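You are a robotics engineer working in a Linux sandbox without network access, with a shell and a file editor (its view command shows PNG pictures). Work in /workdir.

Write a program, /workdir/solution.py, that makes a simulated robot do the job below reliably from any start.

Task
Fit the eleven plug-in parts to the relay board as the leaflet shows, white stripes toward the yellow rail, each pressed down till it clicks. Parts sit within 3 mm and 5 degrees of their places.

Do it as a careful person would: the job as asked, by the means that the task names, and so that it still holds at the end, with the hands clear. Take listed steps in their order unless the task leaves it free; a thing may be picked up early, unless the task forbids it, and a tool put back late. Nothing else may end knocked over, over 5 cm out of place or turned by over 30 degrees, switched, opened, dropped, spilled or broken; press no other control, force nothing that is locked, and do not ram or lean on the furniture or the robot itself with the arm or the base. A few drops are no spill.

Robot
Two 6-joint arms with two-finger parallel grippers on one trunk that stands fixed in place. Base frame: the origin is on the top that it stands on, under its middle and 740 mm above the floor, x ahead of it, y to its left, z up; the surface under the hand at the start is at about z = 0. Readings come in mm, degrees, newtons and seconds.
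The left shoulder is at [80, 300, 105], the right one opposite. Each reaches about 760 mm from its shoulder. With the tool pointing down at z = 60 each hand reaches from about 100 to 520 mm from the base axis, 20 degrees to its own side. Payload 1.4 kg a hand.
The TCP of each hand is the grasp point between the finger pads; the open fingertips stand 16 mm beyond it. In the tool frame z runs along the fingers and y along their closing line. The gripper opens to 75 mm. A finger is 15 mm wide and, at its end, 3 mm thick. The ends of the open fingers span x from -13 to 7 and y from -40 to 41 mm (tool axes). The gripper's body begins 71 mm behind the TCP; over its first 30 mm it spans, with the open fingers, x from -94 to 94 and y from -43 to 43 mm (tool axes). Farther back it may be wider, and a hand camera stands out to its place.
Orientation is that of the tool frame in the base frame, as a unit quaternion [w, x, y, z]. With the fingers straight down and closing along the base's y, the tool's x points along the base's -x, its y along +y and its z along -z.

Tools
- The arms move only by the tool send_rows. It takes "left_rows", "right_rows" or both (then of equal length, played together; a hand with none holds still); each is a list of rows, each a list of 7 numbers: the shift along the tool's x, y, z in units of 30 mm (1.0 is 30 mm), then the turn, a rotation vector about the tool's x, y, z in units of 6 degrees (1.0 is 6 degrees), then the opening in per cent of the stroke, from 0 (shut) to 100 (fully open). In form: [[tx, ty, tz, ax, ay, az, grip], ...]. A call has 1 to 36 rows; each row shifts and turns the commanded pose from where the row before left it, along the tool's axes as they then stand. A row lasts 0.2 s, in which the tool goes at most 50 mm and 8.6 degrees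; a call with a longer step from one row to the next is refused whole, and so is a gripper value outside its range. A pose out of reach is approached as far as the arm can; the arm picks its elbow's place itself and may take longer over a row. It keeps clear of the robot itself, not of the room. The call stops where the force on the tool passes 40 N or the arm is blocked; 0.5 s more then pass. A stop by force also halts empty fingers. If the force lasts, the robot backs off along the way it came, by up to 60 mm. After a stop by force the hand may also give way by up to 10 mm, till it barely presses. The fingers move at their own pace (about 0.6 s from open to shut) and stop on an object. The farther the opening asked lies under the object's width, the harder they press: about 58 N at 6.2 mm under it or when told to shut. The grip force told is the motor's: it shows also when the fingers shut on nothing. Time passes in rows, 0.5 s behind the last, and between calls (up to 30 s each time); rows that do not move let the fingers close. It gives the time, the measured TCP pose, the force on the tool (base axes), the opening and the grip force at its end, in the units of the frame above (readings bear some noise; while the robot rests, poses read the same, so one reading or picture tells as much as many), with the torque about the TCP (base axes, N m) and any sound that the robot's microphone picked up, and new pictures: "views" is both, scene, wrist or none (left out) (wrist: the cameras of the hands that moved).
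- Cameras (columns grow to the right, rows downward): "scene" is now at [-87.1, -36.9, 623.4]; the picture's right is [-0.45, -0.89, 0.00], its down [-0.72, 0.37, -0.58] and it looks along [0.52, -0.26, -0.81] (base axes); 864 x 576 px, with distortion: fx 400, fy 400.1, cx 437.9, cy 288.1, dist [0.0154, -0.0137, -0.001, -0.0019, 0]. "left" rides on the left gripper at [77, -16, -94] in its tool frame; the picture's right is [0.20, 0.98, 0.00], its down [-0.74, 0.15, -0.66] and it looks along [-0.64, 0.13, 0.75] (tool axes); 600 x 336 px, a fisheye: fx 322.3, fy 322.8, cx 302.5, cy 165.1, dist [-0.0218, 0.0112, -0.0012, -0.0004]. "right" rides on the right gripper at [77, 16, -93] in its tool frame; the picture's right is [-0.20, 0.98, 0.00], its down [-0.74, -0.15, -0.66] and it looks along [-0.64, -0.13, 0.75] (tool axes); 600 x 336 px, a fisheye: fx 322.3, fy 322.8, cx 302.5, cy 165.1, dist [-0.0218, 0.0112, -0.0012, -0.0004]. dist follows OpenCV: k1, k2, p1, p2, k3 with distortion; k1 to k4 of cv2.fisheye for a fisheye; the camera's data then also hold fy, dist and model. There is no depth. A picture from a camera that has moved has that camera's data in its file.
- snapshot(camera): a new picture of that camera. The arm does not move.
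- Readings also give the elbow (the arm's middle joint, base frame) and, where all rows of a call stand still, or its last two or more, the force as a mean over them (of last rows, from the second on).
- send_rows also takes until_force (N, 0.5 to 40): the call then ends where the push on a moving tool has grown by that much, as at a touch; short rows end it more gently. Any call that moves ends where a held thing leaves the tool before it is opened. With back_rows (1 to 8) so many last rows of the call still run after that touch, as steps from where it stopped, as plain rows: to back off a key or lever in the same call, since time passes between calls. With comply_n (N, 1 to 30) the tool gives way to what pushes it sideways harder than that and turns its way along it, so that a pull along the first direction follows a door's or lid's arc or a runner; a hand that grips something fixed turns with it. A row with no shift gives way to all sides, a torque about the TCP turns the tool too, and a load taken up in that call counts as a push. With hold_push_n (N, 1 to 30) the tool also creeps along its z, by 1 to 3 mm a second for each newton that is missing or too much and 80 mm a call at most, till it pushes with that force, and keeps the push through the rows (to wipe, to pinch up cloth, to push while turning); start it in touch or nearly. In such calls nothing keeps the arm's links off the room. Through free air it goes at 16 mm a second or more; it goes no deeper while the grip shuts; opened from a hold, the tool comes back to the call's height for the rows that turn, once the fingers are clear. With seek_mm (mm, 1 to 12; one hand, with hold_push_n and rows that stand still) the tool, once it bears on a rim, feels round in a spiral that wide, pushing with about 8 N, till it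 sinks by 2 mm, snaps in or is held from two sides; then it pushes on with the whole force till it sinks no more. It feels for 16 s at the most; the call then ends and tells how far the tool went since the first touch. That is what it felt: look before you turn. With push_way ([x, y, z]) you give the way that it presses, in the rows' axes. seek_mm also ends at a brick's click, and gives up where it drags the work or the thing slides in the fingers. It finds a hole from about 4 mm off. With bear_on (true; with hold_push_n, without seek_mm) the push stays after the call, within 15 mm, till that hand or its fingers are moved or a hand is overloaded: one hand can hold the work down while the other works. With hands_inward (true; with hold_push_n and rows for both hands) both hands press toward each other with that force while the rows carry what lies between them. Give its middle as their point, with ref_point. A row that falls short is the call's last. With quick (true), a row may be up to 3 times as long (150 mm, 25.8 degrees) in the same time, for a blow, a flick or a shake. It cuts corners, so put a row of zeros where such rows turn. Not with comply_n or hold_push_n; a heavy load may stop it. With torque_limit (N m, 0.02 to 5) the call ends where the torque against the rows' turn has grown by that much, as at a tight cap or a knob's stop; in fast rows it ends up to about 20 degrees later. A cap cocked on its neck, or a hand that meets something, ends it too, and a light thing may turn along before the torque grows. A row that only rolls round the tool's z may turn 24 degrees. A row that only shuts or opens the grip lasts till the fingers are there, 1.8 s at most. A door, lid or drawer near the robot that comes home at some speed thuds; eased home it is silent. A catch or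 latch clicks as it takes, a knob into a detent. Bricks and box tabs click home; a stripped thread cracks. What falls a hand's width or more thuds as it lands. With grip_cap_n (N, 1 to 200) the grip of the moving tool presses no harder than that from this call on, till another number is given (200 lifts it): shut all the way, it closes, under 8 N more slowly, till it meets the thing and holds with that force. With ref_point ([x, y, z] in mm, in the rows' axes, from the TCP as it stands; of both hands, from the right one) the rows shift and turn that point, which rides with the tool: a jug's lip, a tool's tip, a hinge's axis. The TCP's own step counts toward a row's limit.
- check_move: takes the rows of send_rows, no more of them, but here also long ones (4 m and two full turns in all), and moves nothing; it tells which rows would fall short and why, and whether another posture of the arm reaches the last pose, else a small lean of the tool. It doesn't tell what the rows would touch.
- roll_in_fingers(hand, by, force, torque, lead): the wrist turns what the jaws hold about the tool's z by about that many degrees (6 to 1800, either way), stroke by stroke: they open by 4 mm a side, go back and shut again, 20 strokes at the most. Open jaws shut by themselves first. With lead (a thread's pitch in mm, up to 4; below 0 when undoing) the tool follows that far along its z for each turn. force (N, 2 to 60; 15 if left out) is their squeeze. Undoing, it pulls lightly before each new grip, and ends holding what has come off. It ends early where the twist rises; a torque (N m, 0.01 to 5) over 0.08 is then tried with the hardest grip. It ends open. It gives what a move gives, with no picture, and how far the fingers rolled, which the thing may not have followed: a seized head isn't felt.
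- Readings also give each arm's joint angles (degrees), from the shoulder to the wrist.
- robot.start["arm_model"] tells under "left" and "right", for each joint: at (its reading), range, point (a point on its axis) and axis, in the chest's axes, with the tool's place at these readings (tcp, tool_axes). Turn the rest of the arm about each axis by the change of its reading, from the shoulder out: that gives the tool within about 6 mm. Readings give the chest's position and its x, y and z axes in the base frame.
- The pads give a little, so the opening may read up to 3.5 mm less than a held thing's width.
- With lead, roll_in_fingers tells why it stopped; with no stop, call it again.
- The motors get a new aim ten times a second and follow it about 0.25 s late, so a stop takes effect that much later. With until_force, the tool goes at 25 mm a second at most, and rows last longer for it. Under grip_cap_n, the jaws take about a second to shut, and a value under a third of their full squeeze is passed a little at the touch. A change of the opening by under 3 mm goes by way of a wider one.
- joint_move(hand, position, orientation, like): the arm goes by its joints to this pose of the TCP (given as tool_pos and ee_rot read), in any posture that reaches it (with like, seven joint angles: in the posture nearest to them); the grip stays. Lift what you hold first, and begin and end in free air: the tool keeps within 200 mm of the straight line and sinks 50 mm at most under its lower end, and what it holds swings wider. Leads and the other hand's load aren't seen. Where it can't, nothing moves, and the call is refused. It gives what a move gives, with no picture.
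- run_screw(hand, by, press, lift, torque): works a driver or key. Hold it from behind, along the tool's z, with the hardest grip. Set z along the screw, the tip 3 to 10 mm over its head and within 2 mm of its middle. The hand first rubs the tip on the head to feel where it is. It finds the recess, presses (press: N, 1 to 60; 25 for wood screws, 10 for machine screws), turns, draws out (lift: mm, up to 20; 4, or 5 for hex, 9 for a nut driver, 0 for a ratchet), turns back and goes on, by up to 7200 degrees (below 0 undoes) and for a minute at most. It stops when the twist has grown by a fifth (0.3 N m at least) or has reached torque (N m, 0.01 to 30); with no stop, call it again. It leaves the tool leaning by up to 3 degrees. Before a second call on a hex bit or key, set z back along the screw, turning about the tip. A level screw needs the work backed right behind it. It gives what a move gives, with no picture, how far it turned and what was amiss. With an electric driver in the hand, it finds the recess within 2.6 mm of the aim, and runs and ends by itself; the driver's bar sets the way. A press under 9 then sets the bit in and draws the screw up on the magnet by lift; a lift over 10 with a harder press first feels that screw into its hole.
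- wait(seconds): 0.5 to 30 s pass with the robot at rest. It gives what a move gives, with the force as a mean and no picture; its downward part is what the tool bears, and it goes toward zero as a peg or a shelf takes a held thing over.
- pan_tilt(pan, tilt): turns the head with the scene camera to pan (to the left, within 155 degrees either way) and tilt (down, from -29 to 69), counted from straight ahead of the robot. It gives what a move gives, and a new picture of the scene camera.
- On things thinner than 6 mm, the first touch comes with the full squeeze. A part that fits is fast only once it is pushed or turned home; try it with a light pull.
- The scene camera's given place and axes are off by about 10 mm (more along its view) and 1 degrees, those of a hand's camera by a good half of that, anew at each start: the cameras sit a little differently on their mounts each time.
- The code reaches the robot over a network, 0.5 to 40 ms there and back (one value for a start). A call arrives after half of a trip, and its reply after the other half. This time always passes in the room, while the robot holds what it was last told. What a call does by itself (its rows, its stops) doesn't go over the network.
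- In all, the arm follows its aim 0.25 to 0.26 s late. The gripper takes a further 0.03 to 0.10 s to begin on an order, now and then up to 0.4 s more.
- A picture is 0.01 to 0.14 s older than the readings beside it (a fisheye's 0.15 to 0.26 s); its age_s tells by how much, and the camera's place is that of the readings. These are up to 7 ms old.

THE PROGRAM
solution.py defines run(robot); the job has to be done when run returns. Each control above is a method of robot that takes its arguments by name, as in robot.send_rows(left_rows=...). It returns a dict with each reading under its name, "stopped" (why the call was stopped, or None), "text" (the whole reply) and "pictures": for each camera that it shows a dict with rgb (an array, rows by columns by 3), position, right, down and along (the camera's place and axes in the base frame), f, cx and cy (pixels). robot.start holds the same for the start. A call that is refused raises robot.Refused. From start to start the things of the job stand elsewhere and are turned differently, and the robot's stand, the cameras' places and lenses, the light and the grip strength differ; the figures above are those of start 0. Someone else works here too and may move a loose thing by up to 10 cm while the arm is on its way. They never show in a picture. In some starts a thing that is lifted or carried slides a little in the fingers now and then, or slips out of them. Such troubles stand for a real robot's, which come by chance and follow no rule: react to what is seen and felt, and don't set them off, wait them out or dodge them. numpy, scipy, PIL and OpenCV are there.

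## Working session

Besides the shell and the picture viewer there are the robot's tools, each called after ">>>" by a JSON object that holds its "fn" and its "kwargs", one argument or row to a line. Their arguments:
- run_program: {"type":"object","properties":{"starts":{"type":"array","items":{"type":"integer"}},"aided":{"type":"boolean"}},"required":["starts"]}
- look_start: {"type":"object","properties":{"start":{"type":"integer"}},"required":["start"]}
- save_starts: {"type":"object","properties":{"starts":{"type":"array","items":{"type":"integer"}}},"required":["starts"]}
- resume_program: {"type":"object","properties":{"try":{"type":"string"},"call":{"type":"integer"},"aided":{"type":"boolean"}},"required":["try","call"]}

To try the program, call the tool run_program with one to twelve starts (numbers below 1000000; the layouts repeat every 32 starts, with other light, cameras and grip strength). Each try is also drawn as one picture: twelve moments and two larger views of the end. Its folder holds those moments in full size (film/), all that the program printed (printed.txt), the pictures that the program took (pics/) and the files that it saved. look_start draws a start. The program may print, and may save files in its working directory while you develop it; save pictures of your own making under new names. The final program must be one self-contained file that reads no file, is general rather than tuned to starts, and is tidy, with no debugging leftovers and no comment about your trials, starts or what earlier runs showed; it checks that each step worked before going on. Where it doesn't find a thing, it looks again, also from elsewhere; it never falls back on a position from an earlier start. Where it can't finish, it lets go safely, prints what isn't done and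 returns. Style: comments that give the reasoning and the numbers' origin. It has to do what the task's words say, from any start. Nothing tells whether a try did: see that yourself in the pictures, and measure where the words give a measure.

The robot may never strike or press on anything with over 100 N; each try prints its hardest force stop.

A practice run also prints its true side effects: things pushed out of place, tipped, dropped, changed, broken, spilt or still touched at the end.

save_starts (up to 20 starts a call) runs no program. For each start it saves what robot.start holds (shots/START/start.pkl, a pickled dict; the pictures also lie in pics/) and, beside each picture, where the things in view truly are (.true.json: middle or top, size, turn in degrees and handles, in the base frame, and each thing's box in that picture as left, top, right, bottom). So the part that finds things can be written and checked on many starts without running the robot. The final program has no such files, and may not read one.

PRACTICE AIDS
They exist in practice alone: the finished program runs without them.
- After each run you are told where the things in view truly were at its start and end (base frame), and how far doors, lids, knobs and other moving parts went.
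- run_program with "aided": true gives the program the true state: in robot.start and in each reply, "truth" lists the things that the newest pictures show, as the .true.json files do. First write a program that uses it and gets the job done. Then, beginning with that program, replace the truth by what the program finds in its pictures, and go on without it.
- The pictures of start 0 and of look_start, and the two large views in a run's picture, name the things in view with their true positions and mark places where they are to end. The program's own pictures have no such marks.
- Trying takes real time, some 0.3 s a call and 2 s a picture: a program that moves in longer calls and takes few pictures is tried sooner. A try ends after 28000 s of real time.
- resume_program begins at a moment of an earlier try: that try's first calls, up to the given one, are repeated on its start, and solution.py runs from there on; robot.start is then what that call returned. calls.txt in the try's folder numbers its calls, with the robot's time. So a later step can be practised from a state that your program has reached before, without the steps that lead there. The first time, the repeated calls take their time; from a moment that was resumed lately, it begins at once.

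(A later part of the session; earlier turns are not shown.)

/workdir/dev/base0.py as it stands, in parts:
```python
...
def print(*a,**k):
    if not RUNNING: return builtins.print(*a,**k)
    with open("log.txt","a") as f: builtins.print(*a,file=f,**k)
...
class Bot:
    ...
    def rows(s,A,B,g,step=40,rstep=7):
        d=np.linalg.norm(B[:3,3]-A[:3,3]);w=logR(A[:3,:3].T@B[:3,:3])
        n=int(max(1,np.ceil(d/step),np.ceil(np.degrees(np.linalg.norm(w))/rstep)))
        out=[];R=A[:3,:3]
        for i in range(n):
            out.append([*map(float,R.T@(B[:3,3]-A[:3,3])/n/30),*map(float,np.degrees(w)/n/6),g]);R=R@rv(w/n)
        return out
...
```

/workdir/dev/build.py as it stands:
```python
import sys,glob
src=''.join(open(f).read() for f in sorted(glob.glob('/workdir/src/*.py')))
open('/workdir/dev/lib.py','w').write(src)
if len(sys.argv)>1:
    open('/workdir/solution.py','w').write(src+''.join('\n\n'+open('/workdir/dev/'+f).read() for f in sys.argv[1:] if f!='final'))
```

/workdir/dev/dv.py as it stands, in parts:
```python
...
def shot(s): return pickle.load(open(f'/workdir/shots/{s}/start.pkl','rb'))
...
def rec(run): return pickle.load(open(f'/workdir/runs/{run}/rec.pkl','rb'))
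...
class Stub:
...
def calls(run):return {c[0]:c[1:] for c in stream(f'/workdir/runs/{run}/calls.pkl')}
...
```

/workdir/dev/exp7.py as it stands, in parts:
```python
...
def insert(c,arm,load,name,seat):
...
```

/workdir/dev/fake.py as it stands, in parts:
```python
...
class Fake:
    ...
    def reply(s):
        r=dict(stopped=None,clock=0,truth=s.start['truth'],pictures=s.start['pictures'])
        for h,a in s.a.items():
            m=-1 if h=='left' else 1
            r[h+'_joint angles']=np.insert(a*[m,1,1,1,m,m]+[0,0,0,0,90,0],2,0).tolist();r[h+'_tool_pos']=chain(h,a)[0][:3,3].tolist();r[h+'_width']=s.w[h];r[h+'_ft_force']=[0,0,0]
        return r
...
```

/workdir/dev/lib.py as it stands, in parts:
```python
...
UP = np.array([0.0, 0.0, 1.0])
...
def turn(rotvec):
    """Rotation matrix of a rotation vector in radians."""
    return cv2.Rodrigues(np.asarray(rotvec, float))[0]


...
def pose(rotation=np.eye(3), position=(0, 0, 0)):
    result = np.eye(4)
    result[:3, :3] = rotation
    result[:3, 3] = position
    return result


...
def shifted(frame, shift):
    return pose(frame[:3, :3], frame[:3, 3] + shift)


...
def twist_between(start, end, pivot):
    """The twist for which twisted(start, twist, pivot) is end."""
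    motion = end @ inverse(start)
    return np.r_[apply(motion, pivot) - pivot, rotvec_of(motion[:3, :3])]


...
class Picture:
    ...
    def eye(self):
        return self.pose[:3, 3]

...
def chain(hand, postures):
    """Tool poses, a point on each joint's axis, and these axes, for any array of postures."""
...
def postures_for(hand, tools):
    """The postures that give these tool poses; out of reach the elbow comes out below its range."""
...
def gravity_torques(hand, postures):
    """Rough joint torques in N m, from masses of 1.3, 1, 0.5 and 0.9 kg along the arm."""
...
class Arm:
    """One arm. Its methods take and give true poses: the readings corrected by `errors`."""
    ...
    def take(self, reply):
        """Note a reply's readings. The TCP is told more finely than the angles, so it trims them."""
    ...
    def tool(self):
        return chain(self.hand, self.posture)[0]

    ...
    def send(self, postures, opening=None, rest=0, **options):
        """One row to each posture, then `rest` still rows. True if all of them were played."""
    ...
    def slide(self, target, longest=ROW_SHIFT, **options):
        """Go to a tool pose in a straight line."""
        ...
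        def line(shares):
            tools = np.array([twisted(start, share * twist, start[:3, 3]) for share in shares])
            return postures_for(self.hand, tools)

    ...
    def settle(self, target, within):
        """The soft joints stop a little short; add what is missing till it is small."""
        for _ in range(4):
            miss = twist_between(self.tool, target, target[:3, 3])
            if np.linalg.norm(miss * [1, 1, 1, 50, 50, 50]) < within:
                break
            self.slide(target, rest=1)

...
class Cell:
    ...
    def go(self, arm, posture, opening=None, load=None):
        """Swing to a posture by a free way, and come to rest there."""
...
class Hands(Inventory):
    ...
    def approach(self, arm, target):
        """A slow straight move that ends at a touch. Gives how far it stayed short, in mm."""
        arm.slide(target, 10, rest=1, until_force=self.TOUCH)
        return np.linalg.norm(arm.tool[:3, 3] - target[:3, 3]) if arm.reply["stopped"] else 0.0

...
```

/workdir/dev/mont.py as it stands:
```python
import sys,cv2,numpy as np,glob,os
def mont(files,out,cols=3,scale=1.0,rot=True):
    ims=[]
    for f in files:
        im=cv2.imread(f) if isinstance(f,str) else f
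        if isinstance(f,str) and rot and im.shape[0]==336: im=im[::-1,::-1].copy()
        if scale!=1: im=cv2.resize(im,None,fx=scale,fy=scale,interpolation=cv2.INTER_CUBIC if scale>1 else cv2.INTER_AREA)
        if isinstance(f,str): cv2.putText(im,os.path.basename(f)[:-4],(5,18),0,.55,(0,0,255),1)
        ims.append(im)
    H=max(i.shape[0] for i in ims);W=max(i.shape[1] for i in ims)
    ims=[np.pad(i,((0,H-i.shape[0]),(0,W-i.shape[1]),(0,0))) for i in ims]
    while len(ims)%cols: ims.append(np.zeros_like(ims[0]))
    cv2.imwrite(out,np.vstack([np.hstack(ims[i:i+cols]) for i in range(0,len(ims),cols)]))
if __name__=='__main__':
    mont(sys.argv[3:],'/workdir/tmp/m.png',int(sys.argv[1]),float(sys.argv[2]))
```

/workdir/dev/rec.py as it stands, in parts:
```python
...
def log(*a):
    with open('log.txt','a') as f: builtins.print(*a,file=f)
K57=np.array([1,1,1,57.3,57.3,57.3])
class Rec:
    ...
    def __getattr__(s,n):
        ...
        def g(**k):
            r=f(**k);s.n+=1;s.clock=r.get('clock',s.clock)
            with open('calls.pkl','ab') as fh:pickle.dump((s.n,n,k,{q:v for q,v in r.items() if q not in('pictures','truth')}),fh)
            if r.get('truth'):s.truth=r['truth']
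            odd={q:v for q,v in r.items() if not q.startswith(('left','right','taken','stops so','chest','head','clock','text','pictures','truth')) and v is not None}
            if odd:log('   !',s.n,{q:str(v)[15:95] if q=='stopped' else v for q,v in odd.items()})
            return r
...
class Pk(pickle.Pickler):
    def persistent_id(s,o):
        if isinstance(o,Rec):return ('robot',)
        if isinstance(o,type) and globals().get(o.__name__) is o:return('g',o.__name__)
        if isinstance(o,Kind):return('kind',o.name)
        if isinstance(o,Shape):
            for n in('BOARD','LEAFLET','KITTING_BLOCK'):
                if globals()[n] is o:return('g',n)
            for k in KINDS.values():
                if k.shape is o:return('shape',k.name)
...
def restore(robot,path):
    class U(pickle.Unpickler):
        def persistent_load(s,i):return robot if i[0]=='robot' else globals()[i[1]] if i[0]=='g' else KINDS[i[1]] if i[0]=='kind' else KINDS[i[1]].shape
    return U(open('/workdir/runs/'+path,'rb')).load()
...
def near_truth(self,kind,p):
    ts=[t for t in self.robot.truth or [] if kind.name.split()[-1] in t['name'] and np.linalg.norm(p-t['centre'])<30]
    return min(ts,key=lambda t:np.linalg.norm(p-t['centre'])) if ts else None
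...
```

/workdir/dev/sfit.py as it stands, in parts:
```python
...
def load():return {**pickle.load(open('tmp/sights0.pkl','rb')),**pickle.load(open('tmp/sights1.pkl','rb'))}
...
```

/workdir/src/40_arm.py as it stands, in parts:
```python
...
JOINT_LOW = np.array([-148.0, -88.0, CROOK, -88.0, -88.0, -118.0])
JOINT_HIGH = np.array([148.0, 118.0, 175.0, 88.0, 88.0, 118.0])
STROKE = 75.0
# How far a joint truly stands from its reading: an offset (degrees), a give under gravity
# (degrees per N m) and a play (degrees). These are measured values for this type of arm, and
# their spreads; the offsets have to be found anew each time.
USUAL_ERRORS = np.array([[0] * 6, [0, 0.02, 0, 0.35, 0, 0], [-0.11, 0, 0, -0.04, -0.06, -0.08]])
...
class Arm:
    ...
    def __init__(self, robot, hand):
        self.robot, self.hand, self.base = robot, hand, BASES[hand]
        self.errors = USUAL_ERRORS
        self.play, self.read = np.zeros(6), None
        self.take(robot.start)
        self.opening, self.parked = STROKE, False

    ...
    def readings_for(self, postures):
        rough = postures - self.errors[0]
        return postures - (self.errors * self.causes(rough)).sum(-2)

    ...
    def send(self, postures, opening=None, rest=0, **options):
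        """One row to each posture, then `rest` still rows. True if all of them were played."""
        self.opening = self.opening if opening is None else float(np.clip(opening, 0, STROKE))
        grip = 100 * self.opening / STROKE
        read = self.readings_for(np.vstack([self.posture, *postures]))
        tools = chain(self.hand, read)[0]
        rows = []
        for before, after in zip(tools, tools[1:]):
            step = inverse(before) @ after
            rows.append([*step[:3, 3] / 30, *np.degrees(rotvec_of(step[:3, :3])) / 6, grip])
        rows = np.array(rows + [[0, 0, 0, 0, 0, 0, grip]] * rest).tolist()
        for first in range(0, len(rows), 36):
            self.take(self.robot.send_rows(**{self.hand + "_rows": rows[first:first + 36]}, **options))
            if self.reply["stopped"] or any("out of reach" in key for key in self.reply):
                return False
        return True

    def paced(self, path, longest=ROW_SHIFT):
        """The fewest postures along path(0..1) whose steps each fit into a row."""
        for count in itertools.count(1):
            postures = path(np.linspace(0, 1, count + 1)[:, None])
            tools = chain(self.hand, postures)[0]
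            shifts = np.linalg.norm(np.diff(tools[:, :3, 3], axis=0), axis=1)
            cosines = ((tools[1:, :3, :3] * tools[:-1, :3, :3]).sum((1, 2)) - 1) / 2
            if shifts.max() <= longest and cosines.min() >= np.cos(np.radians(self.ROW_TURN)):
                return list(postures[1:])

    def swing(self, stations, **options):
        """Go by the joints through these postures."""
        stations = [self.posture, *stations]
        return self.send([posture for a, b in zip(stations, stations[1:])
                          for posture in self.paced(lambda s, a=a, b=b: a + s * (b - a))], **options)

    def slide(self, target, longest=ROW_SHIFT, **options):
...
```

View /workdir/tmp/m.png

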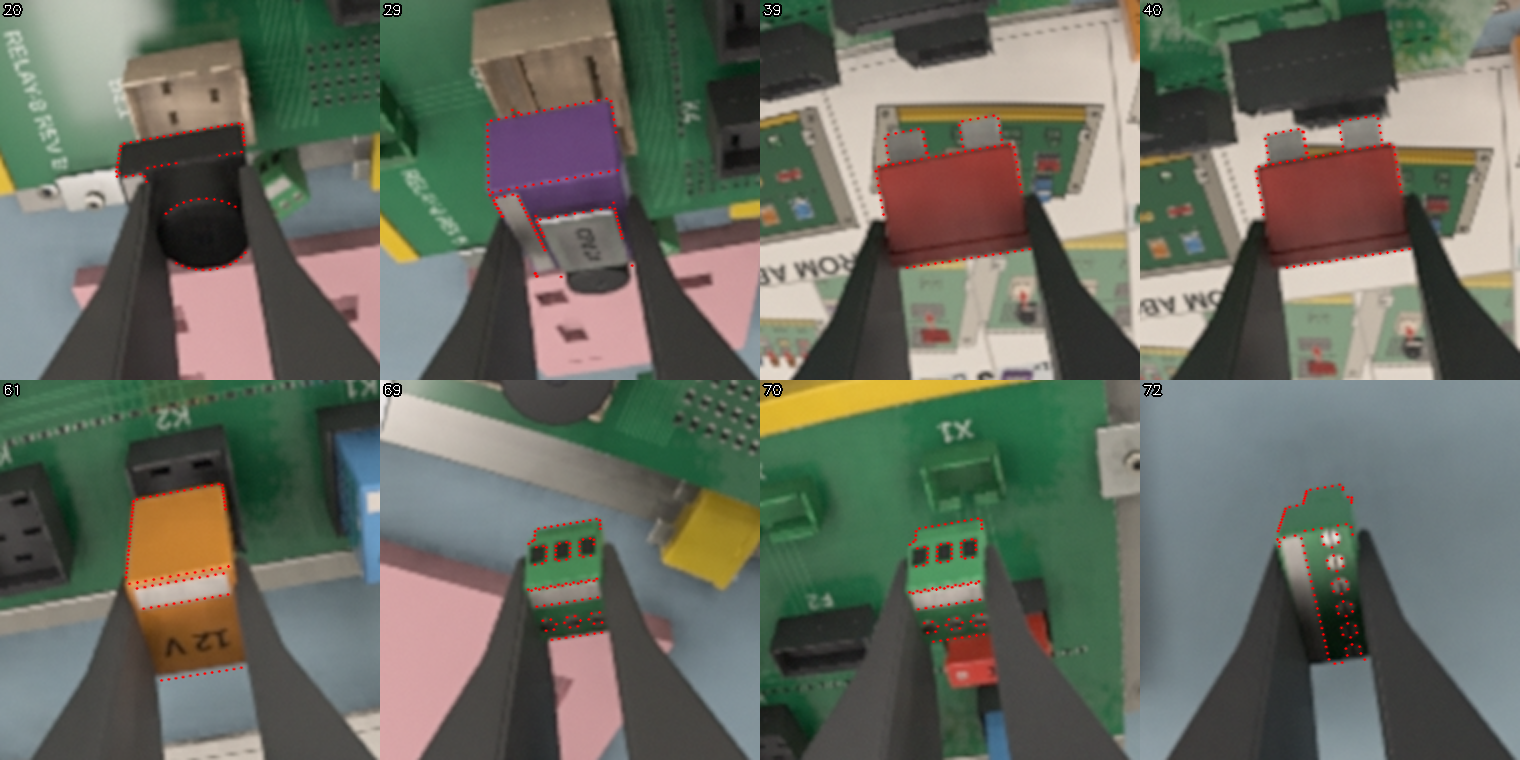

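```bash
cd /workdir; export OMP_NUM_THREADS=1 OPENBLAS_NUM_THREADS=1
cat > dev/lag.py <<'E'
import sys;sys.path.insert(0,'/workdir/dev')
from dv import *
def series(run,hand='right',start=None):
    C=calls(run) if os.path.exists(f'runs/{run}/calls.pkl') else None
    if C is None:D=rec(run);C=dict(enumerate(D['calls'],1));st=D['start']
    else:st=shot(int(run.split('start')[1])%32)
    a=Arm(Stub(st),hand);T=chain(hand,a.read)[0];out=[]
    for i,(n,k,r) in C.items():
        if n!='send_rows' or hand+'_rows' not in k:continue
        if r['stopped'] or 'hold_push_n' in k or any('out of reach' in q for q in r):break
        qs=[postures_for(hand,T)]
        for row in k[hand+'_rows']:T=T@pose(turn(np.radians(row[3:6])*6),np.array(row[:3])*30);qs.append(postures_for(hand,T))
        b=a.read;a.take(r);_,J,A=chain(hand,a.read);tool=chain(hand,a.read)[0]
        tau=(np.cross(A,tool[:3,3]-J)/1000)@a.force+A@np.array(r[hand+'_moment'])
        out.append((i,qs[-1]-a.read,a.read-b,qs[-1]-qs[0],gravity_torques(hand,a.read),tau,a.read))
    return out
if __name__=='__main__':
  np.set_printoptions(precision=2)
  for run in sys.argv[1:]:
    for i,e,d,dc,g,tau,q in series(run):print(i,'e',e,'moved',np.clip(d,-9,9),'tau',tau)
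E
python3 dev/lag.py 011_start17 | tail -24
```

```text
19 e [-1.01  0.27  0.01 -0.09  0.2  -0.73] moved [-9.  9. -9.  9.  9. -9.] tau [ 0.03  0.25 -0.04 -0.25 -0.02  0.07]
23 e [-0.01  0.14  0.65 -0.45 -0.23  0.24] moved [ 9.    8.91  9.    9.   -9.    9.  ] tau [-0.03  0.11  0.5   0.23  0.35 -0.09]
25 e [ 0.81 -0.21  0.55 -0.2   0.45  0.41] moved [ 9.   -9.    7.38 -9.    9.   -9.  ] tau [-0.06 -0.3  -0.72 -0.19  0.05  0.04]
27 e [-0.02  0.1   0.54 -0.13 -0.21 -0.04] moved [-2.03  3.62 -1.38  6.9  -9.   -9.  ] tau [-0.13 -0.16 -0.24 -0.06  0.09  0.02]
29 e [-0.2   0.15  0.25 -0.28 -0.21  0.21] moved [-0.26  1.11  2.11 -1.91 -0.33 -0.2 ] tau [ 0.25 -0.24 -0.78 -0.36 -0.05 -0.08]
30 e [-0.02 -0.06  0.57 -0.46  0.05  0.28] moved [-0.35  2.39  4.92 -7.76 -0.26  0.21] tau [ 0.15 -0.13 -0.34 -0.14 -0.11 -0.01]
31 e [ 0.28 -0.18  0.52 -0.45  0.26  0.53] moved [-0.14 -0.13  0.38 -0.18  0.06 -0.2 ] tau [-0.04  0.31  0.54  0.05 -0.1   0.07]
32 e [ 0.15 -0.23  0.37 -0.23  0.1   0.27] moved [ 0.43 -0.09  0.11 -0.2   0.37  0.5 ] tau [-0.14  0.06 -0.02 -0.06  0.11 -0.03]
33 e [ 0.1  -0.31  0.24 -0.18  0.05  0.14] moved [ 0.12  0.   -0.03  0.17 -0.03 -0.11] tau [-0.12  0.11  0.31  0.18  0.05  0.07]
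34 e [ 0.08 -0.17  0.23 -0.04  0.06  0.03] moved [ 0.01 -0.13  0.01 -0.14 -0.01  0.11] tau [-0.04  0.    0.27  0.27 -0.    0.05]
35 e [ 0.2  -0.43 -0.36  0.41 -0.04  0.15] moved [-0.1  -2.26 -6.98  9.    0.09 -0.11] tau [ 0.01  0.37  0.74  0.14 -0.16  0.05]
37 e [ 0.1  -0.43 -0.3   0.38  0.07  0.04] moved [ 0.1  -0.   -0.06  0.04 -0.1   0.11] tau [ 0.06  0.03 -0.04 -0.1   0.02 -0.05]
38 e [-0.31  0.22  0.04  0.08 -0.13  0.19] moved [-9.    9.   -9.    4.75 -1.33  9.  ] tau [ 0.24  0.16  0.33  0.16 -0.1  -0.03]
40 e [-0.31  0.22  0.04  0.08 -0.13  0.19] moved [0. 0. 0. 0. 0. 0.] tau [ 0.05  0.16  0.35  0.16  0.05 -0.05]
41 e [-0.09  0.53  0.58 -0.52 -0.17  0.31] moved [-1.03  1.32  1.86 -2.27 -0.47  0.09] tau [ 0.03 -0.25 -0.3  -0.04 -0.03 -0.02]
42 e [-0.08  0.4   0.57 -0.82 -0.21  0.41] moved [ 0.2   0.45  0.53 -0.42 -0.01  0.01] tau [-0.15 -0.09 -0.12 -0.01  0.04  0.01]
43 e [-0.   -0.05  0.51 -0.44 -0.18  0.03] moved [ 0.06  0.33  0.06 -0.67 -0.07  0.49] tau [ 0.03 -0.28 -0.29 -0.01 -0.01  0.01]
44 e [-0.11 -0.21  0.4  -0.22 -0.12 -0.07] moved [ 0.23 -0.3   0.06  0.16 -0.02 -0.29] tau [-0.22 -0.14 -0.53 -0.34  0.08  0.07]
46 e [-0.11 -0.21  0.39 -0.24 -0.12 -0.07] moved [-0.   -0.    0.01  0.01  0.   -0.  ] tau [ 0.13 -0.21 -0.51 -0.28 -0.12  0.03]
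47 e [-0.15 -0.25  0.67 -0.67 -0.15 -0.17] moved [-0.07 -0.06  0.71 -0.63 -0.01 -0.19] tau [-0.24 -0.16 -0.22 -0.06  0.14 -0.01]
48 e [-0.13 -0.26  0.65 -0.49 -0.08  0.12] moved [-0.1  -0.03  0.3  -0.68 -0.1  -0.4 ] tau [-0.25 -0.24 -0.89 -0.54  0.09  0.11]
49 e [-0.26 -0.16  0.43 -0.34 -0.02  0.03] moved [ 0.08 -0.11  0.22  0.03  0.01  0.39] tau [ 0.    0.09 -0.21 -0.25  0.    0.04]
50 e [-0.34 -0.07  0.22 -0.26  0.04 -0.04] moved [-0.    0.   -0.02  0.08  0.    0.  ] tau [-0.09  0.13 -0.08 -0.22  0.08  0.  ]
51 e [-0.38  0.47  0.54 -0.73 -0.17 -0.12] moved [-0.04  0.64  3.15 -4.19  0.27  0.  ] tau [-0.03 -0.   -0.05  0.04  0.03 -0.01]
```

```bash
cd /workdir; export OMP_NUM_THREADS=1 OPENBLAS_NUM_THREADS=1; ls runs/011_start0 | tr '\n' ' '; grep -n '' runs/011_start0/calls.txt | sed -n '1,2p;206,209p' | cut -c1-150
cat > dev/exp8.py <<'E'
def trace(c,arm,tag,target):
    log('    ',tag,c.robot.n,'t%.1f'%c.robot.clock,twist_between(target,arm.tool,target[:3,3])*K57,'F',arm.force,'w',arm.width)
def run(robot):
    robot=Rec(robot);c,x=restore(robot,'011_start0/state208.pkl');arm,load,target=x['arm'],x['load'],x['target'];arm.take(robot.start)
    way=(-UP@arm.tool[:3,:3]).tolist()
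    for off in ((1.5,0),(0,1.5),(-2.5,0),(2,-2)):
        t=shifted(target,(*off,0));arm.settle(shifted(t,16*UP),.8);c.approach(arm,shifted(t,5*UP));trace(c,arm,'touch%s'%(off,),target)
        arm.send([],rest=3,hold_push_n=8,push_way=way,seek_mm=4);trace(c,arm,'seek',target)
        log('   true',near_truth(c,load.kind,target[:3,3]-15*UP))
        arm.send([],rest=8,hold_push_n=1,push_way=way);trace(c,arm,'ease',target)
        if arm.tool[2,3]-target[2,3]<2:break
        arm.slide(shifted(target,25*UP),5,rest=2);trace(c,arm,'up',target)
    arm.slide(shifted(arm.tool,-50*UP),10,until_force=20,rest=1);trace(c,arm,'home',target)
    out=[]
    def tau():
        tool,J,A=chain(arm.hand,arm.read);return (np.cross(A,tool[:3,3]-J)/1000)@arm.force+A@np.array(arm.reply['right_moment'])
    for j in range(6):
        for s in(1,-1):
            d=np.eye(6)[j]*s*(2 if j<3 else 4);q0,t0=arm.read.copy(),tau()
            arm.send([arm.posture+d],rest=4);dq,dt=arm.read-q0,tau()-t0
            with np.printoptions(precision=2):log(j,s,'e',d-dq,'tau',dt,'k %.0f'%(-dt[j]/np.radians(d-dq)[j]))
            arm.send([arm.posture-d],rest=3)
E
python3 dev/build.py rec.py exp8.py
```

```text
calls.pkl calls.txt film film.png log.txt notes.pkl p pics printed.txt solution.py state124.pkl state171.pkl state208.pkl state248.pkl state47.pkl state82.pkl 1:1 2.6 s send_rows
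2:2 6.2 s send_rows
206:206 347.0 s send_rows
207:207 347.9 s send_rows
208:208 348.9 s send_rows
209:209 350.6 s send_rows
```

>>> {"fn": "resume_program", "kwargs": {
  "try": "011_start0",
  "call": 208,
  "aided": true
}}

```text
start 0: the program ran to its end; ended at 480 s after 55 calls; force stops 1, the hardest at 50 N; side effects: wj relay1 is still touched; picture: runs/012_start0/film.png
truly, at the start (base frame, mm): blue relay middle [231.0, -101.0, 19.0], turned 160.0 degrees; orange relay middle [473.0, -132.0, 19.0], turned -178.0 degrees; orange relay middle [359.0, 140.0, 19.0], turned -80.0 degrees; blue relay middle [538.0, -545.0, 19.0], turned -112.0 degrees; red fuse middle [211.0, -27.0, 5.0], turned -118.0 degrees; yellow fuse middle [386.0, -443.0, 9.0], turned 86.0 degrees; processor module middle [465.0, -698.0, 13.0], turned -38.0 degrees; plug-in buzzer middle [463.0, -197.0, 16.0], turned 47.0 degrees; three-way terminal block middle [344.0, -440.0, 17.0], turned -149.0 degrees; six-way terminal block middle [329.0, -723.0, 13.0], turned -167.0 degrees; four-way terminal block middle [130.0, 91.0, 13.0], turned -64.0 degrees; kitting block middle [325.0, -570.0, 6.0], turned -90.0 degrees; kitting block middle [325.0, -30.0, 6.0], turned -90.0 degrees
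truly, at the end (base frame, mm): blue relay middle [231.0, -101.0, 19.0], turned 160.0 degrees; orange relay middle [381.0, -266.0, 52.0], turned -90.0 degrees; orange relay middle [359.0, 140.0, 19.0], turned -80.0 degrees; blue relay middle [381.0, -216.0, 45.0], turned -90.0 degrees; red fuse middle [329.0, -216.0, 40.0], turned 90.0 degrees; yellow fuse middle [386.0, -443.0, 9.0], turned 86.0 degrees; processor module middle [329.0, -336.0, 40.0], turned -90.0 degrees; plug-in buzzer middle [323.0, -398.0, 41.0], turned -91.0 degrees; three-way terminal block middle [344.0, -440.0, 17.0], turned -149.0 degrees; six-way terminal block middle [329.0, -723.0, 13.0], turned -167.0 degrees; leaflet middle [612.0, -246.0, 133.0], turned -89.0 degrees; kitting block middle [325.0, -30.0, 6.0], turned -90.0 degrees; kitting block middle [325.0, -570.0, 6.0], turned -90.0 degrees
```

```bash
cd /workdir; sed -E "s/'size': [^]]*\], //; s/'name': //" runs/012_start0/log.txt | cut -c1-250
```

```text
  approach 5 short 0.0 [-1.8 -0.2  2.8] [2.6 0.7 2.1]
     touch(1.5, 0) 5 t353.8 [-0.3 -0.2  7.8 -0.1  0.3  0. ] F [2.6 0.7 2.1] w 20.1
   ! 6 {'stopped': '3 (right hand): it sank and bears again, or is held from two sides; the commande', 'the right tool went since the first touch': [0.6, -0.4, -4.5], 'heard': 'snap', 'stopped in row 3 (right hand)': 'it sank and bears again, or is h
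     seek 6 t366.0 [-1.  -0.4  2.5  0.5  0.9  0.1] F [-0.9  0.3 -0.7] w 20.1
   true {'orange relay', 'centre': [381.0, -266.0, 45.0], 'yaw': -90.0, 'tilt': 1, 'foot_top_z': [26.0, 65.0]}
     ease 7 t368.2 [-0.1 -0.3  2.3  0.5  0.7  0.1] F [2.  0.6 2.9] w 20.1
     up 8 t370.1 [-0.9 -0.8  4.7  0.1  1.  -0.1] F [ -4.2   0.  -10.5] w 20.1
   ! 9 {'heard': 'pop'}
  approach 13 short 0.0 [-0.5 -0.1  3.4] [ 2.2 -0.2  2.9]
     touch(0, 1.5) 13 t375.1 [-0.5  1.4  8.4 -0.  -0.1  0.3] F [ 2.2 -0.2  2.9] w 20.1
   ! 14 {'stopped': '3 (right hand): it sank and bears again, or is held from two sides; the commande', 'the right tool went since the first touch': [0.7, -1.1, -4.6], 'heard': 'snap', 'stopped in row 3 (right hand)': 'it sank and bears again, or is 
     seek 14 t387.9 [-0.5 -0.3  2.6  1.   1.   0.2] F [-0.3  0.5 -0.8] w 20.1
   true {'orange relay', 'centre': [381.0, -266.0, 45.0], 'yaw': -90.0, 'tilt': 1, 'foot_top_z': [26.0, 65.0]}
     ease 15 t390.1 [ 0.2 -0.7  2.1  0.9  0.8  0.2] F [0.7 1.2 4.2] w 20.1
   ! 16 {'heard': 'pop'}
     up 16 t392.0 [ 1.8 -1.8 16.6  0.3  0.2  0.1] F [ 0.5 -0.4 -1.2] w 20.0
  approach 20 short 0.0 [-0.1  0.2  4.4] [ 1.6 -0.3  5. ]
     touch(-2.5, 0) 20 t396.1 [-2.6  0.2  9.4 -0.1 -0.  -0.1] F [ 1.6 -0.3  5. ] w 20.0
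   ! 21 {'the right tool went since the first touch': [-0.2, -0.3, 0.0]}
     seek 21 t413.2 [-2.7  0.4  8.4  0.2 -0.3  0.5] F [-0.8  0.2  9.4] w 20.0
   true {'orange relay', 'centre': [379.0, -266.0, 53.0], 'yaw': -90.0, 'tilt': 1, 'foot_top_z': [33.0, 72.0]}
     ease 22 t415.4 [-1.9  0.4  9.5  0.1 -0.4  0.3] F [-4.4 -0.4  0.8] w 20.0
     up 23 t417.1 [ 4.2  0.9 13.5  0.1  0.3  0.3] F [-1.4  0.  -1.2] w 20.0
  approach 27 short 0.0 [-0.9 -0.6  4.3] [0.9 0.5 2.1]
     touch(2, -2) 27 t421.1 [ 1.1 -2.6  9.3 -0.1 -0.1 -0.1] F [0.9 0.5 2.1] w 20.0
   ! 28 {'the right tool went since the first touch': [-0.4, -0.6, 0.0]}
     seek 28 t438.5 [ 0.7 -2.1  8.4 -0.  -1.1  0. ] F [-0.3 -0.6 10.2] w 20.0
   true {'orange relay', 'centre': [382.0, -269.0, 53.0], 'yaw': -90.0, 'tilt': 1, 'foot_top_z': [33.0, 72.0]}
     ease 29 t440.6 [ 1.6 -2.1  9.3 -0.3 -0.7 -0.3] F [-2.7 -0.1  5.3] w 20.0
     up 30 t442.4 [ 3.6 -0.2 14.8 -0.1 -0.  -0. ] F [-1.2 -0.3 -0.9] w 20.0
   ! 31 {'stopped': '6 (right hand): the force on the tool changed by as much as was asked; the comma', 'stopped in row 6 (right hand)': "the force on the tool changed by as much as was asked; the commanded pose now lies on the row's line, as far alo
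     home 31 t444.8 [-1.2 -0.6  8.7 -0.1 -0.2 -0.1] F [-1.2  0.1  0.4] w 20.0
0 1 e [ 0.89 -1.24  1.48 -1.27 -0.9   0.1 ] tau [-0.79 -0.08 -0.17 -0.16  0.29  0.01] k 51
0 -1 e [-0.49 -0.04 -0.01 -0.07  1.79 -0.2 ] tau [ 0.5   0.02 -0.12 -0.16 -0.28  0.02] k 59
1 1 e [-0.01  1.38  0.25 -0.13  0.05  0.11] tau [-0.01 -1.04 -0.57  0.26 -0.01 -0.05] k 43
1 -1 e [-0.02 -0.76 -0.18  0.38 -0.09 -0.  ] tau [ 0.1   0.46  0.81  0.38 -0.02  0.04] k 35
2 1 e [ 0.06  0.32  1.51  0.3   0.02 -0.01] tau [-0.03 -1.57 -1.68 -0.45  0.07 -0.02] k 64
2 -1 e [-0.02 -0.49 -0.69 -1.   -0.04  0.01] tau [-0.16  0.56  0.6   0.18  0.02  0.04] k 50
3 1 e [ 0.04 -0.02 -0.12  2.2  -0.02  0.  ] tau [ 0.2   0.63  0.35 -0.16 -0.11  0.08] k 4
3 -1 e [ 0.09  0.05 -0.09 -3.06  0.   -0.  ] tau [ 0.53  0.37  0.32  0.09 -0.26  0.1 ] k 2
4 1 e [-0.16 -0.07  0.05 -0.07  2.68 -0.19] tau [ 0.74  0.34  0.41  0.14 -0.49  0.02] k 10
4 -1 e [ 0.44  0.06 -0.07  0.07 -2.22  0.51] tau [-0.27 -0.02 -0.23 -0.2   0.17  0.03] k 4
5 1 e [-0.01 -0.01  0.04 -0.05 -0.6   1.3 ] tau [-0.01 -0.31 -0.41 -0.1   0.08 -0.17] k 7
5 -1 e [-0.12 -0.1   0.12 -0.08  0.21 -1.1 ] tau [-0.   -0.11  0.06  0.11 -0.12  0.2 ] k 11
```

```bash
cd /workdir; export OMP_NUM_THREADS=1 OPENBLAS_NUM_THREADS=1
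python3 - <<'E'
s=open('src/40_arm.py').read()
s=s.replace('''STROKE = 75.0
''','''STROKE = 75.0
# The motors act as springs of this many N m per radian (measured against a seated part).
JOINT_SPRINGS = np.array([80, 80, 80, 10, 10, 10])
''')
s=s.replace('''        self.play, self.read = np.zeros(6), None
''','''        self.play, self.read, self.strained = np.zeros(6), None, None
''')
s=s.replace('''        """One row to each posture, then `rest` still rows. True if all of them were played."""
''','''        """One row to each posture, then `rest` still rows. True if all of them were played.
        Rows count from the last command, which is where the arm is unless it bears on something."""
''')
s=s.replace('''        read = self.readings_for(np.vstack([self.posture, *postures]))
''','''        if self.strained is not None:
            self.bear([self.tool], [np.zeros(3)])
            self.strained = None
        return self.play_rows([self.posture, *postures], rest, **options)

    def play_rows(self, postures, rest, **options):
''').replace('''        grip = 100 * self.opening / STROKE
        if self.strained''','''        if self.strained''').replace('''    def play_rows(self, postures, rest, **options):
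        tools = chain(self.hand, read)[0]
''','''    def play_rows(self, postures, rest, **options):
        tools, grip = chain(self.hand, self.readings_for(np.array(postures)))[0], 100 * self.opening / STROKE
''')
s=s.replace('''        self.opening = self.opening if opening is None else float(np.clip(opening, 0, STROKE))
        if self.strained is not None:
            self.bear([self.tool], [np.zeros(3)])
            self.strained = None
''','''        self.relax()
        self.opening = self.opening if opening is None else float(np.clip(opening, 0, STROKE))
''')
s=s.replace('''        Rows count from the last command, which is where the arm is unless it bears on something."""
''','''"""
''').replace('''were played.
"""''','''were played."""''')
s=s.replace('''    def paced(self''','''    def bear(self, tools, forces, point=(0, 0, 0), rest=1):
        """Press with these forces, a row or more each, at a point of the tool held in these poses:
        each joint is sent past its place by as much as makes its spring give the torque."""
        postures = postures_for(self.hand, np.array(tools))
        _, joints, axes = chain(self.hand, postures)
        levers = np.cross(axes, (np.array(tools) @ [*point, 1])[:, None, :3] - joints) / 1000
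        aims = postures + np.degrees((levers * np.array(forces)[:, None]).sum(2) / JOINT_SPRINGS)
        aims = np.clip(aims, JOINT_LOW + self.errors[0], JOINT_HIGH + self.errors[0])
        stations = [self.posture if self.strained is None else self.strained, *aims]
        done = self.play_rows(stations[:1] + self.through(stations), rest)
        self.strained = aims[-1] if done else None
        return done

    def relax(self):
        """Take the command back to where the arm is, so that it does not jump when it lets go."""
        if self.strained is not None:
            self.bear([self.tool], [np.zeros(3)], rest=0)
            self.strained = None

    def through(self, stations):
        return [posture for a, b in zip(stations, stations[1:])
                for posture in self.paced(lambda s, a=a, b=b: a + s * (b - a))]

    def paced(self''')
s=s.replace('''        stations = [self.posture, *stations]
        return self.send([posture for a, b in zip(stations, stations[1:])
                          for posture in self.paced(lambda s, a=a, b=b: a + s * (b - a))], **options)
''','''        return self.send(self.through([self.posture, *stations]), **options)
''')
open('src/40_arm.py','w').write(s)
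s=open('dev/rec.py').read()
s=s.replace("'taken',","'taken','stopped in','the right tool','the left tool',")
s=s.replace("""if isinstance(o,Rec):return ('robot',)""","""if isinstance(o,Rec):return ('robot',)""")
open('dev/rec.py','w').write(s)
E
cat > dev/exp8.py <<'E'
def trace(c,arm,tag,target):
    log('    ',tag,c.robot.n,twist_between(target,arm.tool,target[:3,3])*K57,'F',arm.force)
def run(robot):
    robot=Rec(robot);c,x=restore(robot,'011_start0/state208.pkl');arm,load,target=x['arm'],x['load'],x['target'];arm.strained=None;arm.take(robot.start)
    pt=load.in_tool[:3,3]
    for off in ((2.5,0),(-2.5,0),(0,2.5),(2,-2),(-1.5,-1.5),(0,-1.2),(1.2,0),(-1.2,0)):
        t=shifted(target,(*off,0));arm.settle(shifted(t,13*UP),.8)
        arm.slide(shifted(t,9*UP),2);T=shifted(t,8*UP)
        arm.bear([T],[-3*UP],pt,rest=2);trace(c,arm,'touch%s'%(off,),target);z0=arm.tool[2,3]
        for r in (1.5,2.2,3,3.8):
            a=np.radians(np.arange(1,13)*30);F=np.c_[r*np.cos(a),r*np.sin(a),-3+0*a];tr=[]
            for q in range(4):arm.bear([T]*3,F[3*q:3*q+3],pt,rest=0);tr.append((arm.tool-target)[:3,3])
            log('   ',r,*tr)
            if arm.tool[2,3]<z0-1.5:break
        T=arm.tool;T[2,3]=target[2,3]+2
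        for F in(5,10,15,20):
            arm.bear([T],[-F*UP],pt,rest=1);trace(c,arm,F,target)
            if arm.reply.get('heard'):break
        arm.relax();trace(c,arm,'relaxed',target)
        if arm.tool[2,3]<target[2,3]+4:
            for F in(8,12,16,20):
                arm.bear([T],[F*UP],pt,rest=0)
                if arm.reply.get('heard'):log('    pop at',F);break
        arm.slide(shifted(target,22*UP),8,rest=1)
E
python3 dev/build.py rec.py exp8.py; sed -n '/def send/,/def paced/p' src/40_arm.py | head -30
```

```text
    def send(self, postures, opening=None, rest=0, **options):
        """One row to each posture, then `rest` still rows. True if all of them were played."""
        self.relax()
        self.opening = self.opening if opening is None else float(np.clip(opening, 0, STROKE))
        return self.play_rows([self.posture, *postures], rest, **options)

    def play_rows(self, postures, rest, **options):
        tools, grip = chain(self.hand, self.readings_for(np.array(postures)))[0], 100 * self.opening / STROKE
        rows = []
        for before, after in zip(tools, tools[1:]):
            step = inverse(before) @ after
            rows.append([*step[:3, 3] / 30, *np.degrees(rotvec_of(step[:3, :3])) / 6, grip])
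        rows = np.array(rows + [[0, 0, 0, 0, 0, 0, grip]] * rest).tolist()
        for first in range(0, len(rows), 36):
            self.take(self.robot.send_rows(**{self.hand + "_rows": rows[first:first + 36]}, **options))
            if self.reply["stopped"] or any("out of reach" in key for key in self.reply):
                return False
        return True

    def bear(self, tools, forces, point=(0, 0, 0), rest=1):
        """Press with these forces, a row or more each, at a point of the tool held in these poses:
        each joint is sent past its place by as much as makes its spring give the torque."""
        postures = postures_for(self.hand, np.array(tools))
        _, joints, axes = chain(self.hand, postures)
        levers = np.cross(axes, (np.array(tools) @ [*point, 1])[:, None, :3] - joints) / 1000
        aims = postures + np.degrees((levers * np.array(forces)[:, None]).sum(2) / JOINT_SPRINGS)
        aims = np.clip(aims, JOINT_LOW + self.errors[0], JOINT_HIGH + self.errors[0])
        stations = [self.posture if self.strained is None else self.strained, *aims]
        done = self.play_rows(stations[:1] + self.through(stations), rest)
        self.strained = aims[-1] if done else None
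```

>>> {"fn": "resume_program", "kwargs": {
  "try": "011_start0",
  "call": 208,
  "aided": true
}}

```text
start 0: the program ran to its end; ended at 569 s after 217 calls; force stops 0; side effects: wj relay1 is still touched; picture: runs/013_start0/film.png
truly, at the start (base frame, mm): blue relay middle [231.0, -101.0, 19.0], turned 160.0 degrees; orange relay middle [473.0, -132.0, 19.0], turned -178.0 degrees; orange relay middle [359.0, 140.0, 19.0], turned -80.0 degrees; blue relay middle [538.0, -545.0, 19.0], turned -112.0 degrees; red fuse middle [211.0, -27.0, 5.0], turned -118.0 degrees; yellow fuse middle [386.0, -443.0, 9.0], turned 86.0 degrees; processor module middle [465.0, -698.0, 13.0], turned -38.0 degrees; plug-in buzzer middle [463.0, -197.0, 16.0], turned 47.0 degrees; three-way terminal block middle [344.0, -440.0, 17.0], turned -149.0 degrees; six-way terminal block middle [329.0, -723.0, 13.0], turned -167.0 degrees; four-way terminal block middle [130.0, 91.0, 13.0], turned -64.0 degrees; kitting block middle [325.0, -570.0, 6.0], turned -90.0 degrees; kitting block middle [325.0, -30.0, 6.0], turned -90.0 degrees
truly, at the end (base frame, mm): blue relay middle [231.0, -101.0, 19.0], turned 160.0 degrees; orange relay middle [382.0, -266.0, 64.0], turned -90.0 degrees; orange relay middle [359.0, 140.0, 19.0], turned -80.0 degrees; blue relay middle [381.0, -216.0, 45.0], turned -90.0 degrees; red fuse middle [329.0, -216.0, 40.0], turned 90.0 degrees; yellow fuse middle [386.0, -443.0, 9.0], turned 86.0 degrees; processor module middle [329.0, -336.0, 40.0], turned -90.0 degrees; plug-in buzzer middle [323.0, -398.0, 41.0], turned -91.0 degrees; three-way terminal block middle [344.0, -440.0, 17.0], turned -149.0 degrees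; six-way terminal block middle [329.0, -723.0, 13.0], turned -167.0 degrees; leaflet middle [612.0, -246.0, 133.0], turned -89.0 degrees; kitting block middle [325.0, -30.0, 6.0], turned -90.0 degrees; kitting block middle [325.0, -570.0, 6.0], turned -90.0 degrees
```

```bash
cd /workdir; cut -c1-150 runs/013_start0/log.txt | head -70
```

```text
     touch(2.5, 0) 6 [ 2.8  0.3  9.2  0.1 -0.1 -0. ] F [ 2.1 -0.7  5.8]
    1.5 [2.7 1.2 9.1] [1.4 0.3 9.2] [ 2.8 -1.1  9.1] [3.2 0.2 8.9]
    2.2 [3.3 2.7 9. ] [-1.6  0.8  8. ] [ 0.2 -1.   6.8] [0.8 0.2 6.8]
     5 15 [-0.   0.2  5.6 -0.1  0.6  0.1] F [ 1.1 -0.2  8. ]
     10 16 [-0.  -0.   3.8 -0.2  0.5  0.1] F [ 1.   0.7 11.3]
   ! 17 {'heard': 'snap'}
     15 17 [ 0.   0.3  0.3 -0.2  0.7  0.1] F [-2.9 -0.9 14.3]
     relaxed 18 [-0.2  0.1  1.8 -0.1  0.6  0.1] F [ 1.8  0.1 -0.5]
   ! 22 {'heard': 'pop'}
    pop at 20
     touch(-2.5, 0) 30 [-1.1 -0.3  7.3  0.1 -0.5  0.1] F [-1.   0.5  2. ]
    1.5 [-1.3  0.9  7.1] [-2.3  0.1  7.6] [-1.2 -1.   7.1] [-0.4 -0.2  6.9]
    2.2 [-0.8  1.1  7.1] [-2.4 -0.2  7.3] [-1.1 -1.3  7.1] [-0.1 -0.3  7. ]
    3 [-1.   1.3  6.9] [-2.8 -0.4  7.3] [-1.1 -1.8  6.8] [ 0.1 -0.8  7. ]
    3.8 [-1.   1.8  6.9] [-2.9 -0.2  6.9] [-1. -2.  7.] [ 0.2 -0.5  6.9]
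     5 47 [-1.3 -1.1  5.3  0.1 -0.8  0.2] F [-2.4 -0.4  6. ]
     10 48 [-1.1 -0.8  4.   0.1 -0.8  0.2] F [-1.1 -0.3 10.6]
   ! 49 {'heard': 'snap'}
     15 49 [-0.9 -0.7  0.5  0.2 -0.5  0.1] F [-0.2  1.2 14.4]
     relaxed 50 [-1.  -0.5  1.7  0.3 -0.6  0.1] F [4.2 1.4 2.4]
   ! 53 {'heard': 'pop'}
    pop at 16
     touch(0, 2.5) 61 [ 0.4  2.7  9.1  0.  -0.3  0. ] F [3.3 0.6 6. ]
    1.5 [0.2 4.3 9.2] [-3.3  2.8  9.2] [-1.7  1.6  8.9] [-1.1  2.3  9.1]
    2.2 [0.5 4.5 9.2] [-3.8  3.2  9.2] [-1.7  1.2  9.1] [2.3 2.3 9.2]
    3 [2.6 4.8 9.3] [-3.9  3.2  9.5] [-1.  -1.7  8.5] [0.2 0.2 7.9]
    3.8 [-1.1  2.5  7.8] [-3.3  1.6  7.8] [-0.9 -1.8  7.5] [0.3 0.2 7.6]
     5 78 [-1.2  0.2  5.4 -0.7 -0.5  0.2] F [-1.6 -1.   6.6]
     10 79 [-1.1  0.2  3.7 -0.7 -0.7  0.2] F [ 0.5 -0.2 11.3]
   ! 80 {'heard': 'snap'}
     15 80 [-1.1 -0.2  0.6 -0.7 -0.3  0.2] F [ 0.4  0.2 13.4]
     relaxed 81 [-1.5  0.3  1.8 -0.6 -0.3  0.3] F [ 1.4 -0.4 -0.1]
   ! 85 {'heard': 'pop'}
    pop at 20
     touch(2, -2) 93 [ 2.1 -2.2  9.4 -0.  -0.3 -0.1] F [0.  0.6 4. ]
    1.5 [2.8 0.6 9.2] [-0.1 -0.4  9.2] [ 1.2 -2.7  9. ] [ 3.4 -1.6  9.1]
    2.2 [2.6 1.8 9.2] [-2.7  0.2  8.9] [-0.7 -2.   7.9] [ 0.  -1.2  7.7]
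     5 102 [-0.9 -0.6  5.6  0.3  0.2  0.2] F [ 2.5 -0.6  8.8]
     10 103 [-1.1 -0.9  3.4  0.3 -0.1  0.2] F [ 1.6  0.6 10.6]
   ! 104 {'heard': 'snap'}
     15 104 [-1.  -1.   0.5  0.2 -0.2  0.2] F [ 0.3 -0.1 12.3]
     relaxed 105 [-1.6 -0.1  2.   0.4 -0.2  0.3] F [ 1.4  1.4 -0.8]
   ! 108 {'heard': 'pop'}
    pop at 16
     touch(-1.5, -1.5) 114 [-1.2 -0.6  7.   0.2  0.  -0. ] F [-0.3 -0.2  1.8]
    1.5 [-0.9  0.6  7. ] [-2.3 -0.7  7.3] [-1.  -1.6  7. ] [-0.4 -0.8  6.8]
    2.2 [-0.8  0.9  7. ] [-2.7 -0.7  7. ] [-0.9 -1.7  6.9] [-0.3 -0.9  6.4]
    3 [-1.1  1.   6.7] [-3.  -0.3  6.9] [-1.4 -2.3  6.6] [-0.2 -1.3  6.5]
    3.8 [-0.8  1.1  6.8] [-3.  -0.5  6.8] [-1.2 -2.3  6.3] [ 0.3 -1.1  6.5]
     5 131 [-1.  -0.8  5.7  0.3  0.2  0.1] F [-1.  -0.4  6.9]
     10 132 [-0.9 -1.1  3.7  0.2  0.2  0.1] F [-0.6  0.6 11.5]
   ! 133 {'heard': 'snap'}
     15 133 [-0.6 -1.1  0.5  0.1  0.3  0.1] F [ 0.   1.3 14.2]
     relaxed 134 [-1.4 -0.9  1.9  0.2  0.4 -0. ] F [-0.6  1.1  0.2]
   ! 138 {'heard': 'pop'}
    pop at 20
     touch(0, -1.2) 146 [ 0.7 -1.3  8.9 -0.1 -0.2 -0. ] F [2.6 0.6 5.6]
    1.5 [0.8 0.4 9. ] [-2.2 -0.7  8.5] [-0.9 -1.7  7.5] [-0.4 -0.7  7.7]
    2.2 [-1.   1.3  7.6] [-2.8  0.3  7.8] [-1.1 -2.1  7.6] [-0.4 -0.8  7.2]
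     5 155 [-1.  -0.6  5.5  0.3  0.   0. ] F [ 3.3 -0.5  8.7]
     10 156 [-0.9 -0.9  3.4  0.2 -0.   0.1] F [ 2.1 -0.8 11.2]
   ! 157 {'heard': 'snap'}
     15 157 [-1.  -1.   0.8  0.2  0.1  0.1] F [ 0.  -0.5 10.8]
     relaxed 158 [-1.3  0.2  2.1  0.3  0.1  0.1] F [ 0.8  0.7 -1. ]
   ! 161 {'heard': 'pop'}
    pop at 16
     touch(1.2, 0) 167 [ 1.6 -0.   8.6 -0.  -0.  -0.1] F [ 1.2 -0.2  4.5]
    1.5 [1.6 1.1 8.5] [0.1 0.6 9. ] [ 1.3 -0.7  8.6] [2.3 0.  8.8]
    2.2 [2.2 2.3 8.9] [-2.9  0.7  7.9] [-0.8 -1.   6.6] [-0.4  0.5  6.9]
     5 176 [-1.4  0.4  4.9 -0.5 -0.2  0. ] F [ 2.2 -0.2  8.2]
```

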